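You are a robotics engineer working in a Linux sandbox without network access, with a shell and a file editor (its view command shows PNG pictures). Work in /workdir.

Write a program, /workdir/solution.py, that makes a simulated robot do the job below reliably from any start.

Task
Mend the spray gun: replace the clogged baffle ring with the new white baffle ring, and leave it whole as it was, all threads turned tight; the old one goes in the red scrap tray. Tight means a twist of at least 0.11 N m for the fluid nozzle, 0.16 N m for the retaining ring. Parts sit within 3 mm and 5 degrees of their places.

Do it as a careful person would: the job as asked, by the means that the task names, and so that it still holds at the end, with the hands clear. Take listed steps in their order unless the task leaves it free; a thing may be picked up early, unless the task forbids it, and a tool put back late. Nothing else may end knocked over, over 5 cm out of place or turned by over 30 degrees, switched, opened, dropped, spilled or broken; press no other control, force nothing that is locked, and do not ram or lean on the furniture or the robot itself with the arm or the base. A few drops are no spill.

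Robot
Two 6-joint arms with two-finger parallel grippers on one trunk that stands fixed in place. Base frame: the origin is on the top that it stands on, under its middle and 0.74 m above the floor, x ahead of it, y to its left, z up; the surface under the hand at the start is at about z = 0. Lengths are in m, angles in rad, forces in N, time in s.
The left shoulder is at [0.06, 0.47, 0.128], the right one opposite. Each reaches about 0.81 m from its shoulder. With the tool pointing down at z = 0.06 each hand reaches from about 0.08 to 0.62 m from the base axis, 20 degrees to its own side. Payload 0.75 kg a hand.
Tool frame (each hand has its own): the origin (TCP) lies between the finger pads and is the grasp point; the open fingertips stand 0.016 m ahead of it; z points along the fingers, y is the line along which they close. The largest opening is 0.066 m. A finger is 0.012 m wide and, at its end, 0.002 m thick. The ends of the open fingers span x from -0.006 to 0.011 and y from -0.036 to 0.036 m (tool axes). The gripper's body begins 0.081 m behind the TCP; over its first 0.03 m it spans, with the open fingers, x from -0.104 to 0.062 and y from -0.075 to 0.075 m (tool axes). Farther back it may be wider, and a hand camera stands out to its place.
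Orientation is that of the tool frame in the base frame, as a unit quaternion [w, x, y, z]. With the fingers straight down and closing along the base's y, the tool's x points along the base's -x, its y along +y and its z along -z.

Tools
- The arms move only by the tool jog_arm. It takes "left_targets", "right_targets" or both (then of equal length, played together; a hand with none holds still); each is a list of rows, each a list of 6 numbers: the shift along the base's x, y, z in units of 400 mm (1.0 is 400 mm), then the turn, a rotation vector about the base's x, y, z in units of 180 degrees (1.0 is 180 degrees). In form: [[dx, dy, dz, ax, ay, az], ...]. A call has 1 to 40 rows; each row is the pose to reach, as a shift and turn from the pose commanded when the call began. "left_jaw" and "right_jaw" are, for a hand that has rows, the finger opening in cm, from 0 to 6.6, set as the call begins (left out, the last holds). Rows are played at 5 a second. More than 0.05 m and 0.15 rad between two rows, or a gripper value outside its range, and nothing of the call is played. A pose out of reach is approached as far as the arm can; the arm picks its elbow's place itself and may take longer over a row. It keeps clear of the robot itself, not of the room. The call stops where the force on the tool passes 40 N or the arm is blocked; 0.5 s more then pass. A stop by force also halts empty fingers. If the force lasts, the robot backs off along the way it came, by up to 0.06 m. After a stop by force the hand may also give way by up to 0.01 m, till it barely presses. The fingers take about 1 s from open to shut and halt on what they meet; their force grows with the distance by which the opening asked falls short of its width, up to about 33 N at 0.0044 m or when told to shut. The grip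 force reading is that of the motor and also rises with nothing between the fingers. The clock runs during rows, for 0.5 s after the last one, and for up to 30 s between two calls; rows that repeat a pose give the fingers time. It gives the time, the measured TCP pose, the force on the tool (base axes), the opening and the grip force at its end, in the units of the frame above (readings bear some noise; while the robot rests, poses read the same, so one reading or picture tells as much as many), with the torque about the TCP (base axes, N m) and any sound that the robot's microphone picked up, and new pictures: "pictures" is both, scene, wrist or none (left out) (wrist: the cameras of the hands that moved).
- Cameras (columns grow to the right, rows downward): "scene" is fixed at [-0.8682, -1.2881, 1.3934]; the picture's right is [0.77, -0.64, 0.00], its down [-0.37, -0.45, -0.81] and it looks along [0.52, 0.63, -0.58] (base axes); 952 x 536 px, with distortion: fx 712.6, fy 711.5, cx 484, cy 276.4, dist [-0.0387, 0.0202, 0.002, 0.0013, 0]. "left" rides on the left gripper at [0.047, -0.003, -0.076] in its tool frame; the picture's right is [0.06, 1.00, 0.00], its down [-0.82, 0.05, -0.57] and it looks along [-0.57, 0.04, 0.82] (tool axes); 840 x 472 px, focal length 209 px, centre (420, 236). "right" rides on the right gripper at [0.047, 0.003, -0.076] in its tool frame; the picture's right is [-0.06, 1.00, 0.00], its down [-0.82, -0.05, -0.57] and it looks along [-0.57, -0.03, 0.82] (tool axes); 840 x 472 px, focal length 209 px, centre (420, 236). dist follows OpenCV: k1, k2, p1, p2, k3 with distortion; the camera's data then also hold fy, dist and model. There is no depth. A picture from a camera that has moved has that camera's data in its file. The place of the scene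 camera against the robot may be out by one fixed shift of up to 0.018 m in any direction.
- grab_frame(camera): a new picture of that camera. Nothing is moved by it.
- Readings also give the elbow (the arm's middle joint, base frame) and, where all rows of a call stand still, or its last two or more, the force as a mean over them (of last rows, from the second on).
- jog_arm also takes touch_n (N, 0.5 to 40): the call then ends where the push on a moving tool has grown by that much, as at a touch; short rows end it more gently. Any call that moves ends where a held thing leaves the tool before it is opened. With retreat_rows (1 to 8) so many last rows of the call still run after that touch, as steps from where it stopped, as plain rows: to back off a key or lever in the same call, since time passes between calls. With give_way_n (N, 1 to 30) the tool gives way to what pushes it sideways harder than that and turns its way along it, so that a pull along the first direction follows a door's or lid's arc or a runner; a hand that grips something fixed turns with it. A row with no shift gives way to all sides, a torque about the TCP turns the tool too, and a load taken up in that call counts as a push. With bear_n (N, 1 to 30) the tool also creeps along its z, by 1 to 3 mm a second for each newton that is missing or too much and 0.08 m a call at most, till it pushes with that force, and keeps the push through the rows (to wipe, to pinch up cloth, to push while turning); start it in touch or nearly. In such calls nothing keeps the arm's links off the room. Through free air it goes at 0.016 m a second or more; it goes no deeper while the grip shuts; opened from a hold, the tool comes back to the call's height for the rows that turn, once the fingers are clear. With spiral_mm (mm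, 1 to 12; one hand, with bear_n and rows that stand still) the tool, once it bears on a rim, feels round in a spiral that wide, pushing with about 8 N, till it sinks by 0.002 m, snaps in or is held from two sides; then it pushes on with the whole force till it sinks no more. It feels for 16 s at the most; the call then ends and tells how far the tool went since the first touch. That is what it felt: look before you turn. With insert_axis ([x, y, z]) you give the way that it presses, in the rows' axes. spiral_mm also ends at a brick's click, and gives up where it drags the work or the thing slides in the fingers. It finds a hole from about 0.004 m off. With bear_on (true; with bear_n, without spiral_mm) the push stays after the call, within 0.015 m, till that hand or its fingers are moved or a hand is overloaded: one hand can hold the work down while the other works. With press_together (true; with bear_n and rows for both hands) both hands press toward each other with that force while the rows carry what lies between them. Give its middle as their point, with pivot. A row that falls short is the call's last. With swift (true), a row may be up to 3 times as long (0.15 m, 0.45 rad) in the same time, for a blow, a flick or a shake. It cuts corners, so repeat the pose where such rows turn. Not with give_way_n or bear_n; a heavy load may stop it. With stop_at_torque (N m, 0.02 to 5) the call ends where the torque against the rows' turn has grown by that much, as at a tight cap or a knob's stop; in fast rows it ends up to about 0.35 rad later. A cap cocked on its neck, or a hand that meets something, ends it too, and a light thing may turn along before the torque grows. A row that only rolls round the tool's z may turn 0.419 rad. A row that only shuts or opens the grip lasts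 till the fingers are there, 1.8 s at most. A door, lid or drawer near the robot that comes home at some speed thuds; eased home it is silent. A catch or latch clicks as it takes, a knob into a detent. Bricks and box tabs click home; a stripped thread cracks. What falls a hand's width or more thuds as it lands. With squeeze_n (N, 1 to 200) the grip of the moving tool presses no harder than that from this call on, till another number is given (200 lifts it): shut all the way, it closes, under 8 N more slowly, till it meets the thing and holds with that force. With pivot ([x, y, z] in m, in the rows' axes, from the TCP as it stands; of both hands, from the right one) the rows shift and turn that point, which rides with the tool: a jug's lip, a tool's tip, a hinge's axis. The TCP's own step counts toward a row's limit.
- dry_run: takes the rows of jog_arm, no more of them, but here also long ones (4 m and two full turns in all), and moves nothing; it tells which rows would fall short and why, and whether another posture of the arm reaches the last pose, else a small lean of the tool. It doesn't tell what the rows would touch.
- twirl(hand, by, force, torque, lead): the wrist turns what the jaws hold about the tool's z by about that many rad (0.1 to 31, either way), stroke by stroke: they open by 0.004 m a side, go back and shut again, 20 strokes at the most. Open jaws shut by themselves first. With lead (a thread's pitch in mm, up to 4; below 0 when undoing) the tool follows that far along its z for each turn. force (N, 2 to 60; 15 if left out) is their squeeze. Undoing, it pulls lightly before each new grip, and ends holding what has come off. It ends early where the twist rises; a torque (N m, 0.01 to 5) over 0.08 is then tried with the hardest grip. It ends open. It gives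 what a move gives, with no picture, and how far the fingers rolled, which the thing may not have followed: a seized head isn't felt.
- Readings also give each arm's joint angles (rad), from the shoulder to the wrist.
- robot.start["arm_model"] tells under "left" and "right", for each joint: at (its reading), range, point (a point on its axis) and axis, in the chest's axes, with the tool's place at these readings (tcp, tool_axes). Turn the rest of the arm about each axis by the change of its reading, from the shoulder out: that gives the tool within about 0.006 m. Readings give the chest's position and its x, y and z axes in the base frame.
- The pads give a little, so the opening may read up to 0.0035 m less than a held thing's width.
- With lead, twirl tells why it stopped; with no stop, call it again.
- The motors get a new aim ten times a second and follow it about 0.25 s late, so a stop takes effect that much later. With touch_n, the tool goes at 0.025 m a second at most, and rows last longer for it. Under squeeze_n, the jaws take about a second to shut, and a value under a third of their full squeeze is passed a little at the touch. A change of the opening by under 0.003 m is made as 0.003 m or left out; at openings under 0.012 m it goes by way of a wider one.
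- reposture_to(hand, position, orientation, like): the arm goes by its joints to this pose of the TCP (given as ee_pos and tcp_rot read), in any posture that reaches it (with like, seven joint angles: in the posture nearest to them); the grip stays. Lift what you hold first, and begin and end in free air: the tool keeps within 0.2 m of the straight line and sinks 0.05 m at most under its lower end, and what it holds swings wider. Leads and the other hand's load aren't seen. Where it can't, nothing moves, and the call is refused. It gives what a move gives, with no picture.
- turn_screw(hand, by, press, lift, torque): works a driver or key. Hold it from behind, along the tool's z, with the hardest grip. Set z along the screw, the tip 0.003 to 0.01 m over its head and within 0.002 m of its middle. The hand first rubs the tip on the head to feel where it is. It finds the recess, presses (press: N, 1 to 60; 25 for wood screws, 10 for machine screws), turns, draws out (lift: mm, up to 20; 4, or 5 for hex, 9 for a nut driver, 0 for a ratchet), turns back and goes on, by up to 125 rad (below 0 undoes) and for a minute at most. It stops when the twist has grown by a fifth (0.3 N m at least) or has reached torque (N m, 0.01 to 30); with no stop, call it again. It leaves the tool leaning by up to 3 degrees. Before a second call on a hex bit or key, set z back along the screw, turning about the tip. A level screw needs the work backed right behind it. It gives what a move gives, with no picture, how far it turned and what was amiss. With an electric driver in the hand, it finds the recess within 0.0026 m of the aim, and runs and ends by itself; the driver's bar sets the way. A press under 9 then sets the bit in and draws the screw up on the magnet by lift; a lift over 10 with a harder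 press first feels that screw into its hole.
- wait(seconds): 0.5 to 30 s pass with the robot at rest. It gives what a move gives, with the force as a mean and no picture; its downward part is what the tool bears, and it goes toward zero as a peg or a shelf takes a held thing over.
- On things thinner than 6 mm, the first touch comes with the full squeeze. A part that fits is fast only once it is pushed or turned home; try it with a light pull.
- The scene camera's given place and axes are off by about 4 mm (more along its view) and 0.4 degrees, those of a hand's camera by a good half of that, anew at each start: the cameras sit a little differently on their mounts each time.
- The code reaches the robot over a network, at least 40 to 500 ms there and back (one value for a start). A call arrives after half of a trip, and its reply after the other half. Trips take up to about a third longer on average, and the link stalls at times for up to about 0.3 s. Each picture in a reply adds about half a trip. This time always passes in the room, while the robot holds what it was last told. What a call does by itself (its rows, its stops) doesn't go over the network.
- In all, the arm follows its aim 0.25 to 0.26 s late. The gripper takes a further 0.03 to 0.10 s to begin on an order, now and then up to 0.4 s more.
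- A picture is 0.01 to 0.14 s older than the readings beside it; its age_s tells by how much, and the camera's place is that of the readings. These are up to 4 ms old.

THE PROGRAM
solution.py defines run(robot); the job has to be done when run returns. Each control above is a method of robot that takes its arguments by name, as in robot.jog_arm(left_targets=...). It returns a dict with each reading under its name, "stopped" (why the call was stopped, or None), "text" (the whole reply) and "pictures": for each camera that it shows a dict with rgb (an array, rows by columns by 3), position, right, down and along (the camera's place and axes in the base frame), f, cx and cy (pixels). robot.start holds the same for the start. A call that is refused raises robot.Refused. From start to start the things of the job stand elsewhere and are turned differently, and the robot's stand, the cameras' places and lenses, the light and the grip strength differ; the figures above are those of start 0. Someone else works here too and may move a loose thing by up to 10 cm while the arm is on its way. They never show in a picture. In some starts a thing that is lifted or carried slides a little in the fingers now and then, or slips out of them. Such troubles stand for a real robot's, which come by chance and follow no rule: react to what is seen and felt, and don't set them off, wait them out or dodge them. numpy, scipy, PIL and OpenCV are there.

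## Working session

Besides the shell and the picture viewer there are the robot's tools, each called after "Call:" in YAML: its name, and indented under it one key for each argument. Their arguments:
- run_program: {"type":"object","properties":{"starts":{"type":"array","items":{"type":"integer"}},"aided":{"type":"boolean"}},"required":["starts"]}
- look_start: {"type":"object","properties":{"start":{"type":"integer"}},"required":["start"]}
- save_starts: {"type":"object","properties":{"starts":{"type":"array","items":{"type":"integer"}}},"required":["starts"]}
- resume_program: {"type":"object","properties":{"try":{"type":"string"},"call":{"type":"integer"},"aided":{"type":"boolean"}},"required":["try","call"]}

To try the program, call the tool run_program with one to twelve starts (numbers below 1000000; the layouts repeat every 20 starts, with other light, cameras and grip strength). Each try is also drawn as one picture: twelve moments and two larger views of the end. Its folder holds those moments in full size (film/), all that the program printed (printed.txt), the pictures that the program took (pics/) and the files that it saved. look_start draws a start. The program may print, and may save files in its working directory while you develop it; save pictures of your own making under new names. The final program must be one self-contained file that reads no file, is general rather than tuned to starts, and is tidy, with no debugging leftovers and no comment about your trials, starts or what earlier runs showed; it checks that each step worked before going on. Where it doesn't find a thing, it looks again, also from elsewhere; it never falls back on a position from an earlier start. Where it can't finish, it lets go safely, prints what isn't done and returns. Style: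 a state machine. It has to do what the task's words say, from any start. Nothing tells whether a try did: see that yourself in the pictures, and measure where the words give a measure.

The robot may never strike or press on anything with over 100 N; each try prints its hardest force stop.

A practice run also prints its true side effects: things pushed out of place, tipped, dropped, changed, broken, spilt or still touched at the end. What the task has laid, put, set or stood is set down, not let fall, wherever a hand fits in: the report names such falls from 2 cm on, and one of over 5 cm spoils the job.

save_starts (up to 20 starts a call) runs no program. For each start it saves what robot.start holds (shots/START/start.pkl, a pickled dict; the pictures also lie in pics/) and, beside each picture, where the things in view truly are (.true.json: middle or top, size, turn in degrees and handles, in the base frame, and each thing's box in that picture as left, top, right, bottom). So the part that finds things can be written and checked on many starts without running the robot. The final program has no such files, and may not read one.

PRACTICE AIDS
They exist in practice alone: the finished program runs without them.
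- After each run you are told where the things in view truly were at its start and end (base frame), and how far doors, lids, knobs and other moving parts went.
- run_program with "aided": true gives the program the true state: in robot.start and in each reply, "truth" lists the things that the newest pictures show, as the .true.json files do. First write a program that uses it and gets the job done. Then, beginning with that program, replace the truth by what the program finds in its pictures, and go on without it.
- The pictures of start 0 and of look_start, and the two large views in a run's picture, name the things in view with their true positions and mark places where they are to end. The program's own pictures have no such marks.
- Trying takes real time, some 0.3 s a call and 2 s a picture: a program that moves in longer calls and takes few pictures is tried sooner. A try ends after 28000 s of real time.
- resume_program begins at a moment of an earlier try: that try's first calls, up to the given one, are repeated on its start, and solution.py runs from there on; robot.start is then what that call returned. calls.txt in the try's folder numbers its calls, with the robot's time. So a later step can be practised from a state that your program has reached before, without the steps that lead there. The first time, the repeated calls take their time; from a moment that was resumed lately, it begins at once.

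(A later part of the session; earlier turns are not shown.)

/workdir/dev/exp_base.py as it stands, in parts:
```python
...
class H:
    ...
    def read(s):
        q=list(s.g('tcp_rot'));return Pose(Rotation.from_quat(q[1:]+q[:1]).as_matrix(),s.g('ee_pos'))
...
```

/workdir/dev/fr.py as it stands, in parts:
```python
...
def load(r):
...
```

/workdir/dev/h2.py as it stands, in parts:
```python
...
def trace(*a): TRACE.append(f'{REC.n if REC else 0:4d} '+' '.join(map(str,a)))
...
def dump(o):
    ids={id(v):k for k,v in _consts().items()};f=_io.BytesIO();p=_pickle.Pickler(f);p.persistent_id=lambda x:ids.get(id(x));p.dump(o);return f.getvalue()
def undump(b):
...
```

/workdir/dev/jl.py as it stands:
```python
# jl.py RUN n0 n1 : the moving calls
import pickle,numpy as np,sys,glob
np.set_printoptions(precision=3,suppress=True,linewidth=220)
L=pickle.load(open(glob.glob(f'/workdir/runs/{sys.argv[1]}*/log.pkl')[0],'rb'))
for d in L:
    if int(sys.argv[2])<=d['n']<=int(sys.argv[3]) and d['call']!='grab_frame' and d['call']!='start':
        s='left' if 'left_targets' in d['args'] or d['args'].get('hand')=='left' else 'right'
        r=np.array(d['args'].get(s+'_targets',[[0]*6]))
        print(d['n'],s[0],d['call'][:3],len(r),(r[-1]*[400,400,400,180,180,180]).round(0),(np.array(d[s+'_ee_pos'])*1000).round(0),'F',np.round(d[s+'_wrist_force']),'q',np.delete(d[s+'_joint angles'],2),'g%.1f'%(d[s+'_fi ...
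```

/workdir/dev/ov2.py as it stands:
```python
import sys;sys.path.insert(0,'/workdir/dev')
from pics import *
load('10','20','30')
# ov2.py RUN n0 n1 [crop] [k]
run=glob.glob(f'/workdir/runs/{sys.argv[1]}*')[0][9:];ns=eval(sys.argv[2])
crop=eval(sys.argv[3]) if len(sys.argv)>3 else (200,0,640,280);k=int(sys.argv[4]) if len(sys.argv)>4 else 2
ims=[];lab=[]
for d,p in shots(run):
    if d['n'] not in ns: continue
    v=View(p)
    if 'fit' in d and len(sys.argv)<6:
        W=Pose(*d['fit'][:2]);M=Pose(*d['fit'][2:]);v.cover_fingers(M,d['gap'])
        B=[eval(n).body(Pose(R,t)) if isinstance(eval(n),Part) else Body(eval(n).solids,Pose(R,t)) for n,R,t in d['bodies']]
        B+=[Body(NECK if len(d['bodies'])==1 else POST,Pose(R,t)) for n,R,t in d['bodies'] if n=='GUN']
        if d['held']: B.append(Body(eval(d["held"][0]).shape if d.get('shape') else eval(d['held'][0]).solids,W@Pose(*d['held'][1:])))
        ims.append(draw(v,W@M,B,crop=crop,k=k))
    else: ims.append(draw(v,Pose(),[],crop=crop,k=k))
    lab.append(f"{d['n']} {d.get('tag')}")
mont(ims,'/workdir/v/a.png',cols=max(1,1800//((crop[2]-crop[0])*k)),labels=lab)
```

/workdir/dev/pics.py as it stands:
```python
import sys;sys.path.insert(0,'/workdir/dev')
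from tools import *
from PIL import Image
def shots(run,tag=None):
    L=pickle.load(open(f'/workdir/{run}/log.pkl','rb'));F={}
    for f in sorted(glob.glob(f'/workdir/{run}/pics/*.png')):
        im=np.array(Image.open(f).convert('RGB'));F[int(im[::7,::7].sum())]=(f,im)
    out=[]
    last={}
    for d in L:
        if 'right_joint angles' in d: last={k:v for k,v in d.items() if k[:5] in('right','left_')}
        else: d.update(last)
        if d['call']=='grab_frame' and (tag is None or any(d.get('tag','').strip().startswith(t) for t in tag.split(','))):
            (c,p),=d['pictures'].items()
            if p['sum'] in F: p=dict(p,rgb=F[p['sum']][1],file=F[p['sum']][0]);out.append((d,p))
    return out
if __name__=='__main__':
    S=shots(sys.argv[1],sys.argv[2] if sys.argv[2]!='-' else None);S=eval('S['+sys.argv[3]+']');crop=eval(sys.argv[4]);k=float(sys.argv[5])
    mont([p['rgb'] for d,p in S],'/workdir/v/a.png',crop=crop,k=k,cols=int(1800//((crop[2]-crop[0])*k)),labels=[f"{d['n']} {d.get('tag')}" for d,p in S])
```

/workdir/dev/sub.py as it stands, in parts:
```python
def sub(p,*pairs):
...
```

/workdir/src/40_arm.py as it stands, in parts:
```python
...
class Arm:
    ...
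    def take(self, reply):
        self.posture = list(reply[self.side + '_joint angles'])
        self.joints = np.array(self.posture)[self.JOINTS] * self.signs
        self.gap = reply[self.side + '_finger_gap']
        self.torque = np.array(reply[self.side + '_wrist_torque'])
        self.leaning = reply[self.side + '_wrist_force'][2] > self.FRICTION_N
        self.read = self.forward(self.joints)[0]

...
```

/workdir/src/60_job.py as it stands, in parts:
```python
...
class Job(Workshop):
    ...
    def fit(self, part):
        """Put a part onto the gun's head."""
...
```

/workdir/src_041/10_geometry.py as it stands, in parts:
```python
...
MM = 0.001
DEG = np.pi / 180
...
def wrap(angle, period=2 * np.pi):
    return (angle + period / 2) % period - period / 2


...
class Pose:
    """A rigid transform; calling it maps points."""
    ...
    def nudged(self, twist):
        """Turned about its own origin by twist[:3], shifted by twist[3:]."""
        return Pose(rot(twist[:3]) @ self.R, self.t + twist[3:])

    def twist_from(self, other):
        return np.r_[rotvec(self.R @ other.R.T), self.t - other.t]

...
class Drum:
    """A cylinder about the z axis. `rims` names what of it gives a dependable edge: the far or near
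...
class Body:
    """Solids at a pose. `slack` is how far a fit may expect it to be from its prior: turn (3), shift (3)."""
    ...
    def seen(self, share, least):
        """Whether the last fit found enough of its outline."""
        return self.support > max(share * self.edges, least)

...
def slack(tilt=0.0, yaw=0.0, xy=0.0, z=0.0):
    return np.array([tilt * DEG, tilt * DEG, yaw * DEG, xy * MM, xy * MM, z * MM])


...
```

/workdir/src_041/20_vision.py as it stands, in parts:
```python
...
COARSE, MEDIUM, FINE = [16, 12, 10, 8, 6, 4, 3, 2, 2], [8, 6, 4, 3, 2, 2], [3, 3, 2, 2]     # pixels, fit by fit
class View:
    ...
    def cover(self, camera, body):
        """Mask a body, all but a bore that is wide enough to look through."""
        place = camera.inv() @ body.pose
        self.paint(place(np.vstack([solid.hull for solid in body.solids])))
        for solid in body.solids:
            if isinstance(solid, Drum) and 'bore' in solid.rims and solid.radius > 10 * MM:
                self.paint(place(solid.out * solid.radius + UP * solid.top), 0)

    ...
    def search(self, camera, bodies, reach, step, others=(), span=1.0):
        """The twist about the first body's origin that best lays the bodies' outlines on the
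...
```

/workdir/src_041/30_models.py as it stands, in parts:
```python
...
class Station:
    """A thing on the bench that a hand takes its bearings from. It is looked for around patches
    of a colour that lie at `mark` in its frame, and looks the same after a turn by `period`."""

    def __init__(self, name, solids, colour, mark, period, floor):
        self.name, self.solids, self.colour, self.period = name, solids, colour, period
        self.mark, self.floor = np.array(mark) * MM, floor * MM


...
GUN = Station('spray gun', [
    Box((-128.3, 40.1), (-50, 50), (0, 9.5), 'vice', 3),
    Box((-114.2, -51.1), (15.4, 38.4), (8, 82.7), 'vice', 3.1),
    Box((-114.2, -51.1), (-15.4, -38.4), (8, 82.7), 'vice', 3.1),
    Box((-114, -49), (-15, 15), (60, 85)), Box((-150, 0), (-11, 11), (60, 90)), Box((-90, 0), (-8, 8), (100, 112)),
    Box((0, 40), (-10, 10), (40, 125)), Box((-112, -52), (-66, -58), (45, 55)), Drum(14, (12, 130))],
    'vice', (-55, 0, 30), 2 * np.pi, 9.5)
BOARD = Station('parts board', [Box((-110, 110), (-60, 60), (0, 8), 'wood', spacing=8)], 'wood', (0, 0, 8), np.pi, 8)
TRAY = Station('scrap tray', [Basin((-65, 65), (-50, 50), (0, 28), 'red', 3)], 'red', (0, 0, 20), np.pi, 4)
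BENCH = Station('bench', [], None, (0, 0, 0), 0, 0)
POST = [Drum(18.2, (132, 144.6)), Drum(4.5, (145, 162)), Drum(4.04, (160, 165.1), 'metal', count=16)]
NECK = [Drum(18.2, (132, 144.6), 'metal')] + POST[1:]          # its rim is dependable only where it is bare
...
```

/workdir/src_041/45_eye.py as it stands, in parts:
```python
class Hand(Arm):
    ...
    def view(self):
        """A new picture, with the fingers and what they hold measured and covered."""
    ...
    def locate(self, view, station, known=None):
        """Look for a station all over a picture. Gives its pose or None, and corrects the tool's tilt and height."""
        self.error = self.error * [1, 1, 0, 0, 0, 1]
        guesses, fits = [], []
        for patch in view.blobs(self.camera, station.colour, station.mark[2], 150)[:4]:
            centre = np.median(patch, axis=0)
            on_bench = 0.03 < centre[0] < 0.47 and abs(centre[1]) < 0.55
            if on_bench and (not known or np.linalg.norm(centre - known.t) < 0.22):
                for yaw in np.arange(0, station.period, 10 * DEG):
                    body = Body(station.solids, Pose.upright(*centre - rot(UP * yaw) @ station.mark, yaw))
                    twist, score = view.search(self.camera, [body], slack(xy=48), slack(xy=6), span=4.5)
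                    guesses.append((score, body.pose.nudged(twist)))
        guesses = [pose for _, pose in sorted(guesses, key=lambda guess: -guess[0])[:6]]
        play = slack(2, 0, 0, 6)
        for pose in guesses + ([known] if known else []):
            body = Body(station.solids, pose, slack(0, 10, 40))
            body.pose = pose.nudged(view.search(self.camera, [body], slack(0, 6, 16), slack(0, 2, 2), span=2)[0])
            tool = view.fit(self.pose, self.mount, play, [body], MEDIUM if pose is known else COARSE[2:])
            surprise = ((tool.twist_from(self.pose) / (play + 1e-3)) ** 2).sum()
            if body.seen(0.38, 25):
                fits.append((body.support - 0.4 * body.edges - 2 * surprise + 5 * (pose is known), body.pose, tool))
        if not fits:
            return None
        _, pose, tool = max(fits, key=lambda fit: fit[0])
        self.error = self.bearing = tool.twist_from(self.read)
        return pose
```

```bash
cd /workdir; awk '$1>=232 && $1<=262' runs/043_start1021/trace.txt | sed 's/ \+/ /g' | cut -c1-190 | head -20; python3 dev/jl.py 043_start1021 242 252 | cut -c1-170; python3 dev/ov2.py 043_start1021 '[242,255,256,257,258]' '(270,60,570,300)' 2 raw
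```

```text
 232 r sight spray gun True [221.9 -9.8] -71 err[-0.5 -0.1 0. 0. 0. -1.2] rel[ -1.1 1.1 205.3] h15 
 234 r look16 True rel[ 1.3 -1.7 206. ] h15 GUN66/97 OLD49/51 NOZ47/60 | nozzle[ 0.1 -0.1 157.6] true [223. -8.] z158 y-12 t0
 236 r look8 True rel[ 0.1 2.4 199.5] h15 GUN65/96 OLD48/50 NOZ46/59 | nozzle[ 0.1 -0.1 157.8] true [223. -8.] z158 y-12 t0
 238 r look8 True rel[ 1. 3.5 187.5] h15 GUN68/95 OLD47/49 NOZ33/59 | nozzle[ 0.1 -0.1 157.7] true [223. -8.] z158 y-12 t0
 240 r look8 True rel[ 0.5 2.5 178.4] h15 GUN62/98 OLD46/49 NOZ35/59 | nozzle[ 0.1 -0.1 157.2] true [223. -8.] z158 y-12 t0
 242 grip fluid nozzle 18.7
 246 TROUBLE take off the nozzle : row 4 (right hand): the held thing left the tool; the commanded pose is no
 246 Setback: the right arm was stopped: stopped in row 4 (right hand): the held thing left the tool; the commanded pose is now the measured one
 251 == unscrew the nozzle
 251 == take off the nozzle
 253 r sight spray gun True [221.5 -8.8] -71 err[-0.3 -0.2 0. 0. 0. -0.2] rel[ -1.2 2.2 206.2] h15 
 254 r look16 True rel[ -0.4 0.6 206. ] h15 GUN67/95 OLD41/46 NOZ25/48 | nozzle[ 0. -0. 160.5] true [231. -13.] z152 y12 t46
 255 r look16 True rel[ -0.3 0.6 206.1] h15 GUN64/95 OLD41/46 NOZ22/47 | nozzle[ -0. -0.2 162.5] true [231. -13.] z152 y12 t46
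 261 r spot fluid nozzle True [294.2 -12.9 9.8] t90 a-43 true [231. -13.] z152 y12 t46 rel[221.9 -10.6 242.7] h0 
242 r jog 6 [0. 0. 0. 0. 0. 0.] [226.  -7. 179.] F [0. 1. 0.] q [1.222 0.487 1.04  0.01  1.62  0.958] g18.7 
243 r jog 6 [-0. -0.  4.  0. -0.  0.] [226.  -7. 179.] F [ 5. 14.  4.] q [1.223 0.485 1.042 0.01  1.616 0.958] g18.7 
244 r jog 8 [ 0. -0.  7. -0. -0.  0.] [226.  -8. 187.] F [ 0.  1. -1.] q [1.223 0.485 1.016 0.009 1.646 0.958] g18.7 
245 r jog 7 [-0.  0.  6.  0. -0.  0.] [226.  -7. 197.] F [ 4. 10.  4.] q [1.223 0.485 0.983 0.009 1.669 0.958] g18.7 
246 r jog 6 [-0. -1. 46.  0. -0.  0.] [225.  -6. 240.] F [ 4. 11.  6.] q [1.223 0.531 0.761 0.014 1.847 0.96 ] g0.0 stopped in row 4
247 r jog 1 [0. 0. 0. 0. 0. 0.] [225.  -6. 240.] F [ 4. 11.  6.] q [1.223 0.531 0.761 0.014 1.847 0.96 ] g0.0 
248 r jog 6 [0. 0. 0. 0. 0. 0.] [225.  -7. 240.] F [ -4. -12.  -7.] q [1.223 0.531 0.759 0.01  1.854 0.96 ] g14.0 
249 r rep 1 [0 0 0 0 0 0] [225.  -7. 237.] F [-1. -0.  4.] q [1.223 0.534 0.764 0.01  1.848 0.96 ] g14.0 
250 l jog 1 [0. 0. 0. 0. 0. 0.] [249. 423. 293.] F [-0.  0.  0.] q [ 0.225 -0.508  1.833  0.017  1.829  0.23 ] g59.5 
251 l jog 6 [0. 0. 0. 0. 0. 0.] [249. 423. 293.] F [-0. -1. -1.] q [ 0.225 -0.508  1.833  0.017  1.829  0.23 ] g65.5 
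252 r jog 5 [ -2.  -1. -18.   1.  -1.   0.] [224.  -7. 207.] F [ 6. 16.  7.] q [1.229 0.497 0.93  0.007 1.721 0.962] g14.0 
```

View /workdir/v/a.png

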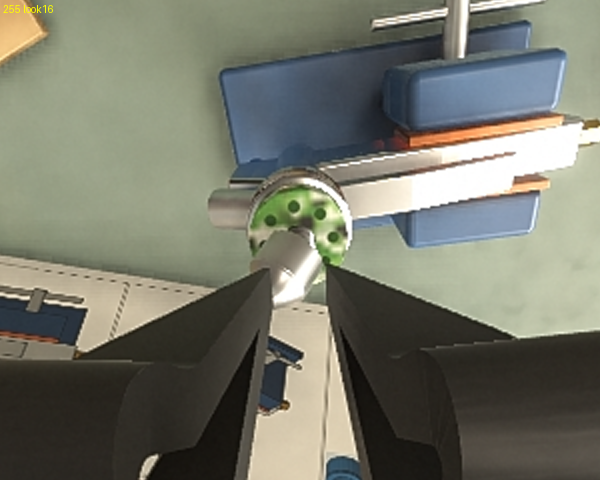

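```bash
cd /workdir; cat > dev/slips.py <<'EOF'
import pickle,numpy as np,glob,sys
np.set_printoptions(precision=0,suppress=True,linewidth=220)
for r in sorted(sum([glob.glob(f'/workdir/runs/{p}*/log.pkl') for p in sys.argv[1:]],[])):
    L=pickle.load(open(r,'rb'));T={};pend=None
    for i,d in enumerate(L):
        for t in d.get('truth') or []:
            if 'centre' in t:
                if pend and t['name']==pend[0] and d['n']>pend[1]: print('   ->',t['name'],np.array(t['centre'])*1000,'tilt',t.get('tilt'));pend=None
                T[t['name']]=t
        if d.get('stopped') and 'left the tool' in d['stopped'] or d.get('dropped'):
            s='left' if 'left_targets' in d['args'] else 'right'
            g=next(x for x in L[i::-1] if x.get('args',{}).get('squeeze_n'));P=np.array(g[s+'_ee_pos']);w=g[s+'_finger_gap']*1000
            name={45:'retaining ring',27:'brass air cap',19:'fluid nozzle',32:'white baffle ring' if s=='right' else 'clogged baffle ring'}[min((45,27,19,32),key=lambda k:abs(k-w))]
            if pend: print()
            print(r.split('/')[-2],d['n'],name[:12],'grip',P*1000,'slip',np.array(d[s+'_ee_pos'])*1000,'dt %.0f'%(d['time']-g['time']),end='');pend=(name,d['n'])
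    if pend: print()
EOF
python3 dev/slips.py 02 03 04 2>&1 | tail -30
```

```text
020_start9 99 fluid nozzle grip [216. -20. 180.] slip [204. -16. 180.] dt 14
030_start0 149 brass air ca grip [257. -70. 184.] slip [ 256. -196.  217.] dt 16   -> brass air cap [ 392. -146.   15.] tilt 95
030_start15 30 retaining ri grip [220.  55. 162.] slip [197.  50. 169.] dt 4   -> retaining ring [234.  46. 154.] tilt 7
030_start15 51 retaining ri grip [217.  58. 163.] slip [211.  59. 171.] dt 4   -> retaining ring [237.  41. 155.] tilt 9
030_start15 83 retaining ri grip [217.  57. 162.] slip [196.  52. 169.] dt 3   -> retaining ring [231.  47. 154.] tilt 6
030_start15 102 retaining ri grip [215.  59. 165.] slip [188.  51. 168.] dt 3
030_start6 39 retaining ri grip [267.  28. 149.] slip [286.  31. 152.] dt 4   -> retaining ring [248.  20. 153.] tilt 6
030_start6 67 retaining ri grip [266.  29. 149.] slip [290.  36. 152.] dt 3   -> retaining ring [253.  18. 151.] tilt 3
030_start6 101 retaining ri grip [263.  29. 148.] slip [272.  29. 151.] dt 4   -> retaining ring [231.  18. 150.] tilt 1
030_start6 122 retaining ri grip [236.  30. 149.] slip [261.  37. 151.] dt 4
031_start6 262 fluid nozzle grip [252.  26. 170.] slip [250.  27. 161.] dt 70
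035_start5 322 brass air ca grip [ 345. -104.   23.] slip [ 343. -103.  130.] dt 7   -> brass air cap [261. -90.  15.] tilt 97
036_start5 289 retaining ri grip [ 313. -334.   26.] slip [ 313. -334.  139.] dt 6   -> retaining ring [ 310. -327.   20.] tilt 0
036_start5 386 white baffle grip [ 129. -234.   25.] slip [ 270. -243.  217.] dt 67
039_start13 378 fluid nozzle grip [ 301. -264.   28.] slip [ 300. -264.  155.] dt 6   -> fluid nozzle [ 278. -269.   16.] tilt 119
039_start13 783 retaining ri grip [ 298. -365.   30.] slip [ 297. -365.  152.] dt 6   -> retaining ring [ 300. -377.   20.] tilt 0
040_start24 349 white baffle grip [ 268. -159.   35.] slip [203. -45. 183.] dt 28   -> white baffle ring [201. -49. 150.] tilt 0
043_start1004 608 brass air ca grip [ 277. -268.   37.] slip [ 279. -268.  149.] dt 6   -> brass air cap [ 280. -273.   27.] tilt 0
043_start1013 142 brass air ca grip [192. -70. 182.] slip [192. -70. 211.] dt 10   -> brass air cap [201. -80. 173.] tilt 0
043_start1015 201 brass air ca grip [229.  50. 176.] slip [256. -61. 234.] dt 17   -> brass air cap [345.   1.  15.] tilt 97
043_start1021 246 fluid nozzle grip [226.  -7. 179.] slip [225.  -6. 240.] dt 8   -> fluid nozzle [231. -13. 171.] tilt 46
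```

```bash
cd /workdir; python3 - <<'EOF'
import pickle,numpy as np
np.set_printoptions(precision=0,suppress=True,linewidth=220)
L=pickle.load(open('runs/043_start1021/log.pkl','rb'));last=None;seen=0
for i,d in enumerate(L):
    for t in d.get('truth') or []:
        if 'first print' in t['name']:
            if not seen: print(t);seen=1
            k=str({a:b for a,b in t.items() if a not in('box','n','w')})
            if k!=last: print(d['n'],t.get('centre'));last=k
    if 'right_ee_pos' in d and 250<d['n']<335 and (d['right_ee_pos'][1]<-0.5 or d['right_elbow'][1]<-0.55): print(d['n'],np.array(d['right_ee_pos'])*1000,np.array(d['right_elbow'])*1000,np.round(np.array(d['right_joint angles']),2).tolist(),np.array(d['right_wrist_force']))
EOF
grep spot runs/043_start1021/trace.txt | head -20 | sed 's/ \+/ /g' | sed 's/true.*rel/rel/' | cut -c1-110; ls shots | head -30; python3 - <<'EOF'
import json,glob
for s in range(20):
    N={}
    for f in glob.glob(f'/workdir/shots/{s}/**/*.true.json',recursive=True):
        j=json.load(open(f));j=j if isinstance(j,list) else j.get('things',j)
        for t in j:
            if not any(k in t['name'] for k in('gun','baffle','cap','nozzle','ring','tray')): N[t['name']]=t.get('centre')
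    print(s,N)
EOF
```

```text
{'name': 'first print browser page', 'centre': [0.212, -0.742, 0.553], 'handles': [[0.084, -0.618, 0.55]], 'moves': 'turns', 'axis': [0.0, 0.0, 1.0], 'pivot': [0.348, -0.873, 0.56], 'now': -44.0, 'shut_open': [-55.0, 55.0], 'n': 15}
15 [0.212, -0.742, 0.553]
307 [ 121. -308.  241.] [  14. -587.  407.] [1.19, -0.62, 0.0, 2.08, 0.01, 1.68, 1.19] [-1.  0.  3.]
308 [ 122. -308.  100.] [  23. -565.  416.] [1.2, -0.54, 0.0, 2.51, 0.01, 1.17, 1.19] [ 3.  3. -2.]
311 [ 122. -308.  240.] [  15. -586.  407.] [1.2, -0.61, 0.0, 2.08, 0.01, 1.68, 1.2] [-0. -1. -3.]
322 [ 122. -408.  240.] [ -85. -609.  358.] [0.76, -0.92, 0.0, 2.21, 0.01, 1.85, 0.76] [-2. -0. -3.]
323 [ 123. -408.  160.] [ -93. -613.  351.] [0.75, -0.95, 0.0, 2.49, 0.01, 1.61, 0.75] [-0.  2.  0.]
326 [ 122. -408.  239.] [ -87. -607.  359.] [0.75, -0.91, 0.0, 2.21, 0.02, 1.85, 0.75] [-1.  1. -2.]
811 [0.216, -0.739, 0.553]
 261 r spot fluid nozzle True [294.2 -12.9 9.8] t90 a-43 rel[221.9 -10.6 242.7] h0 
 265 r spot fluid nozzle False [220.9 -9. 225.9] t0 a-101 rel[121.4 -9.8 100. ] h45 
 270 r spot fluid nozzle False [220.9 -9. 225.9] t0 a-101 rel[ 219.7 -109.2 100.4] h45 NOZ7/51
 275 r spot fluid nozzle False [220.9 -9. 225.9] t0 a-101 rel[ 120.4 -108.3 100.5] h0 NOZ6/22
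 280 r spot fluid nozzle True [495.4 -46. 11.3] t119 a10 rel[ 319.2 -107.5 163.1] h135 NOZ24/29
 285 r spot fluid nozzle False [220.9 -9. 225.9] t0 a-101 rel[ 221. -208.8 94.5] h0 NOZ4/12
 290 r spot fluid nozzle False [220.9 -9. 225.9] t0 a-101 rel[ 120.9 -209. 99.4] h0 NOZ3/57
 295 r spot fluid nozzle True [ 179.2 -219.6 16. ] t0 a0 rel[ 321. -208.9 159.9] h-45 NOZ15/41
 300 r spot fluid nozzle False [ 179.2 -219.6 16. ] t0 a0 rel[ 179.8 -221. 99.4] h45 NOZ8/43
 305 r spot fluid nozzle False [220.9 -9. 225.9] t0 a-101 rel[ 220.4 -309.2 100.4] h-0 NOZ11/30
 310 r spot fluid nozzle False [220.9 -9. 225.9] t0 a-101 rel[ 120.7 -308.8 100. ] h-0 NOZ10/34
 315 r spot fluid nozzle False [220.9 -9. 225.9] t0 a-101 rel[ 320.3 -307.3 98.9] h0 NOZ17/46
 320 r spot fluid nozzle False [220.9 -9. 225.9] t0 a-101 rel[ 221. -408.9 100.7] h0 NOZ5/21
 325 r spot fluid nozzle False [220.9 -9. 225.9] t0 a-101 rel[ 121. -409.5 160.1] h-0 NOZ4/4
 330 r spot fluid nozzle False [220.9 -9. 225.9] t0 a-101 rel[ 320.8 -409.3 98.7] h-0 NOZ5/22
 346 r spot fluid nozzle True [296.7 -14.7 9.8] t90 a-41 rel[221. -9.1 237.6] h0 
 350 r spot fluid nozzle False [220.9 -9. 225.9] t0 a-101 rel[121.4 -9.7 97.7] h45 
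 355 r spot fluid nozzle False [220.9 -9. 225.9] t0 a-101 rel[ 221. -108.1 100.7] h45 NOZ12/56
 360 r spot fluid nozzle False [220.9 -9. 225.9] t0 a-101 rel[ 120.4 -107.7 99.3] h0 NOZ9/24
 365 r spot fluid nozzle True [493.2 -45.8 11.3] t119 a0 rel[ 320.2 -107.7 163.5] h135 NOZ25/30
0
1
10
11
12
13
14
15
16
17
18
19
2
3
4
5
6
7
8
9
0 {}
1 {}
2 {}
3 {'first print browser page': [0.313, -0.692, 0.553], 'second print browser page': [0.296, -0.757, 0.553]}
4 {}
5 {}
6 {}
7 {}
8 {}
9 {}
10 {}
11 {}
12 {}
13 {}
14 {}
15 {'first print browser page': [0.363, -0.692, 0.553], 'second print browser page': [0.346, -0.757, 0.553]}
16 {}
17 {}
18 {}
19 {}
```

```bash
cd /workdir; cat > /tmp/e.py <<'EOF'
import sys; sys.path.insert(0,'dev')
from sub import sub
sub('src/30_models.py',
('''    of a colour that lie at `mark` in its frame, and looks the same after a turn by `period`."""

    def __init__(self, name, solids, colour, mark, period, floor):
        self.name, self.solids, self.colour, self.period = name, solids, colour, period
''','''    of a colour that lie at `mark` in its frame, and looks the same after a turn by `period`.
    A `crown` is what it bears at first, and tells its ends apart."""

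    def __init__(self, name, solids=(), colour=None, mark=(0, 0, 0), period=0, floor=0, crown=()):
        self.name, self.solids, self.colour, self.period, self.crown = name, solids, colour, period, crown
'''),
("""    'vice', (-55, 0, 30), 2 * np.pi, 9.5)""","""    'vice', (-55, 0, 30), 2 * np.pi, 9.5, crown=[Drum(23.4, (136.3, 160.3), 'ring', 'far')])"""),
("""BENCH = Station('bench', [], None, (0, 0, 0), 0, 0)
""","""BENCH = Station('bench')
PERCH = Station('top of the gun')                               # where a part that has fallen may hang askew
"""))
sub('src/45_eye.py',
(("        play = slack(2, 0, 0, 6)","        if not fits:"),'''        play = slack(3, 0, 0, 6)
        for pose in guesses + ([known] if known else []):
            body = Body(station.solids, pose, slack(0, 10, 40))
            body.pose = pose.nudged(view.search(self.camera, [body], slack(0, 6, 16), slack(0, 2, 2), span=2)[0])
            tool = view.fit(self.pose, self.mount, play, [body], MEDIUM if pose is known else COARSE[2:])
            if body.seen(0.38, 25):
                surprise = ((tool.twist_from(self.pose) / (play + 1e-3)) ** 2).sum()
                crowned = view.search(tool @ self.mount, [Body(station.crown, body.pose)], slack(xy=12), slack(xy=1))[1]
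                as_before = known is not None and abs(wrap(body.pose.yaw - known.yaw, station.period)) < 20 * DEG
                merit = 60 * max(0, crowned) + 15 * as_before + 5 * (pose is known) - 2 * surprise
                fits.append((body.support - 0.4 * body.edges + merit, body.pose, tool))
                DEBUG.append((body.support - 0.4 * body.edges, crowned, surprise, body.pose, tool.twist_from(self.pose)))
'''))
EOF
python3 /tmp/e.py; cat > dev/loc2.py <<'EOF'
# margins between the right and the flipped vice, over all sightings
import sys;sys.path.insert(0,'/workdir/dev')
from pics import *
from multiprocessing import Pool
G=globals();DEBUG=[]
for f in sorted(glob.glob('/workdir/src/[1-6]*'))+['/workdir/dev/h2.py']: exec(open(f).read(),G)
class Fake:
    n=0;truth={};pic={}
    def grab_frame(s,camera): return {'pictures':{camera:s.p}}
REC=Fake()
def one(r):
    run_=r[9:];marks=pickle.load(open(r+'/marks.pkl','rb'));out=[]
    ns=[int(l[:5]) for l in open(r+'/trace.txt') if 'sight spray gun True' in l]
    L=pickle.load(open(r+'/log.pkl','rb'));yaw=next(t['yaw'] for t in L[0]['truth'] if t['name']=='spray gun vice')*DEG
    job,_=undump(marks[sorted(marks)[1]])
    for d,p in shots(run_,'sight'):
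        if d['n'] in ns[:12]:
            REC.p=p;h=getattr(job,list(d['pictures'])[0]);h.robot=REC;h.take(d);h.held=None;h.error=np.zeros(6);DEBUG.clear();v=h.view()
            if d['held']: v.cover(h.mount,Body(eval(d['held'][0]).solids,Pose(*d['held'][1:])))
            h.locate(v,GUN,None);best={}
            for s,c,u,P,t in DEBUG:
                k=abs(wrap(P.yaw-yaw))<0.3;tot=s+60*max(0,c)-2*u
                if k not in best or tot>best[k][0]: best[k]=(tot,s,c,u,*t[[0,1]]/DEG,t[5]/MM)
            out.append((run_[5:],d['n'],d['state'],best))
    return out
with Pool(8) as P: R=sum(P.map(one,sorted(sum([glob.glob(f'/workdir/runs/{p}*') for p in sys.argv[1:]],[]))),[])
pickle.dump(R,open('/tmp/loc2.pkl','wb'))
print(len(R),'no right',[(r[0],r[1]) for r in R if True not in r[3]])
M=sorted([r for r in R if len(r[3])==2],key=lambda r:r[3][True][0]-r[3][False][0])
for r in M[:12]: print(r[:3],np.round(r[3][True],2).tolist(),np.round(r[3][False],2).tolist())
for st in('find the things','unscrew the ring'): print(st,np.percentile([r[3][True][2] for r in R if True in r[3] and r[2]==st],[0,10,50,90]).round(2).tolist(),[round(r[3][True][0]-r[3][False][0]) for r in M if r[2]==st][:8])
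print('false crown',np.percentile([r[3][False][2] for r in R if False in r[3]],[50,90,100]).round(2).tolist())
EOF
nproc; time OMP_NUM_THREADS=1 python3 dev/loc2.py 039 040 042 043
```

```text
2
276 no right [('043_start1021', 21)]
('043_start1006', 190, 'take off the ring') [9.77, 20.03, 0.04, 6.27, -6.18, -2.35, -8.84] [11.12, 22.91, 0.0, 5.97, -0.37, -3.91, -12.64]
('043_start1006', 99, 'take off the ring') [15.74, 15.64, 0.13, 3.98, -5.22, -1.81, -5.79] [14.4, 17.0, 0.02, 1.95, -1.83, -2.49, -6.51]
('043_start1006', 162, 'take off the ring') [9.06, 20.62, 0.05, 7.28, -6.58, -2.31, -10.05] [5.66, 10.57, 0.03, 3.33, -2.61, -3.0, -8.94]
('039_start14', 282, 'scrap the old baffle') [11.42, 14.57, 0.01, 1.73, 2.9, -2.11, -4.05] [7.6, 10.8, 0.0, 1.6, -1.04, -3.44, 1.08]
('043_start1006', 129, 'take off the ring') [16.67, 21.05, 0.09, 5.03, -5.66, -2.01, -7.49] [12.42, 17.23, 0.04, 3.57, -1.82, -3.01, -9.99]
('043_start1011', 754, 'fit the ring') [15.08, 22.76, 0.0, 3.9, -3.4, -2.99, -8.06] [7.88, 18.81, 0.0, 5.46, -2.87, -2.96, -13.21]
('039_start15', 17, 'find the things') [3.94, 10.53, 0.0, 3.29, 4.69, 0.75, 3.17] [-4.78, -1.28, 0.0, 1.75, 2.47, -0.94, -6.0]
('039_start15', 712, 'fit the cap') [2.37, 8.79, 0.0, 3.32, 3.53, 3.38, 6.11] [-7.08, 0.97, 0.0, 4.02, 3.79, 3.32, 5.76]
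('043_start1014', 300, 'scrap the old baffle') [15.78, 19.55, 0.0, 1.97, 2.96, -2.82, -2.78] [6.22, 10.49, 0.0, 2.13, -1.87, -3.55, 2.14]
('042_start851', 717, 'fit the ring') [11.72, 18.61, 0.0, 3.45, -3.09, -2.89, -8.28] [2.1, 13.42, 0.0, 5.66, -2.63, -2.99, -13.69]
('040_start19', 415, 'fit the nozzle') [9.46, 11.31, 0.0, 0.94, -1.58, 2.51, -0.08] [-1.42, 2.1, 0.0, 1.76, 2.06, 3.19, -0.19]
('042_start343', 730, 'fit the ring') [20.34, 21.01, 0.0, 0.34, 0.23, 1.21, -2.87] [7.68, 11.52, 0.0, 1.92, -0.67, 3.86, 0.45]
find the things [0.0, 0.0, 0.0, 0.27] [9, 16, 19, 25, 25, 25, 25, 26]
unscrew the ring [0.23, 0.28, 0.35, 0.5] [25, 35, 39, 41, 44, 45, 46, 47]
false crown [0.0, 0.0, 0.09]
real	2m14.166s
user	4m8.664s
sys	0m5.344s
```

```bash
cd /workdir; awk '$1<=40' runs/043_start1021/trace.txt | grep sight | cut -c1-150; python3 -c "
import pickle
R=pickle.load(open('/tmp/loc2.pkl','rb'))
print([r for r in R if True not in r[3]])
print(sorted(round(r[3][True][1]) for r in R if r[2]=='find the things' and True in r[3]))"; python3 dev/ov2.py 043_start1021 '[21]' '(0,0,840,472)' 1
```

```text
  21 r sight spray gun True [207.8  32.1] 19 err[ 1.6  0.2 -0.   0.   0.   3.8]
  22 r sight parts board True [ 185.  -279.7] 125 err[-0.3 -0.6  0.   0.   0.   2. ]
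  24 l sight scrap tray True [144.1 247.1] 69 err[ 0.6 -1.3  0.   0.   0.  -0.4]
  27 r sight parts board True [ 191.9 -276.2] 125 err[ 0.1 -0.5 -0.   0.   0.   0.8] rel[  0.    7.2 197.9] h0 
  37 l sight spray gun True [220.9   4. ] -71 err[ 2.4 -0.4 -0.   0.   0.  -4.7] rel[-28.6  -3.9 223.2] h-75 
[('043_start1021', 21, 'find the things', {})]
[1, 2, 4, 9, 10, 11, 13, 14, 17, 17, 21, 25, 26, 29, 29, 29, 29, 30, 30, 31, 32, 35, 35, 45]
```

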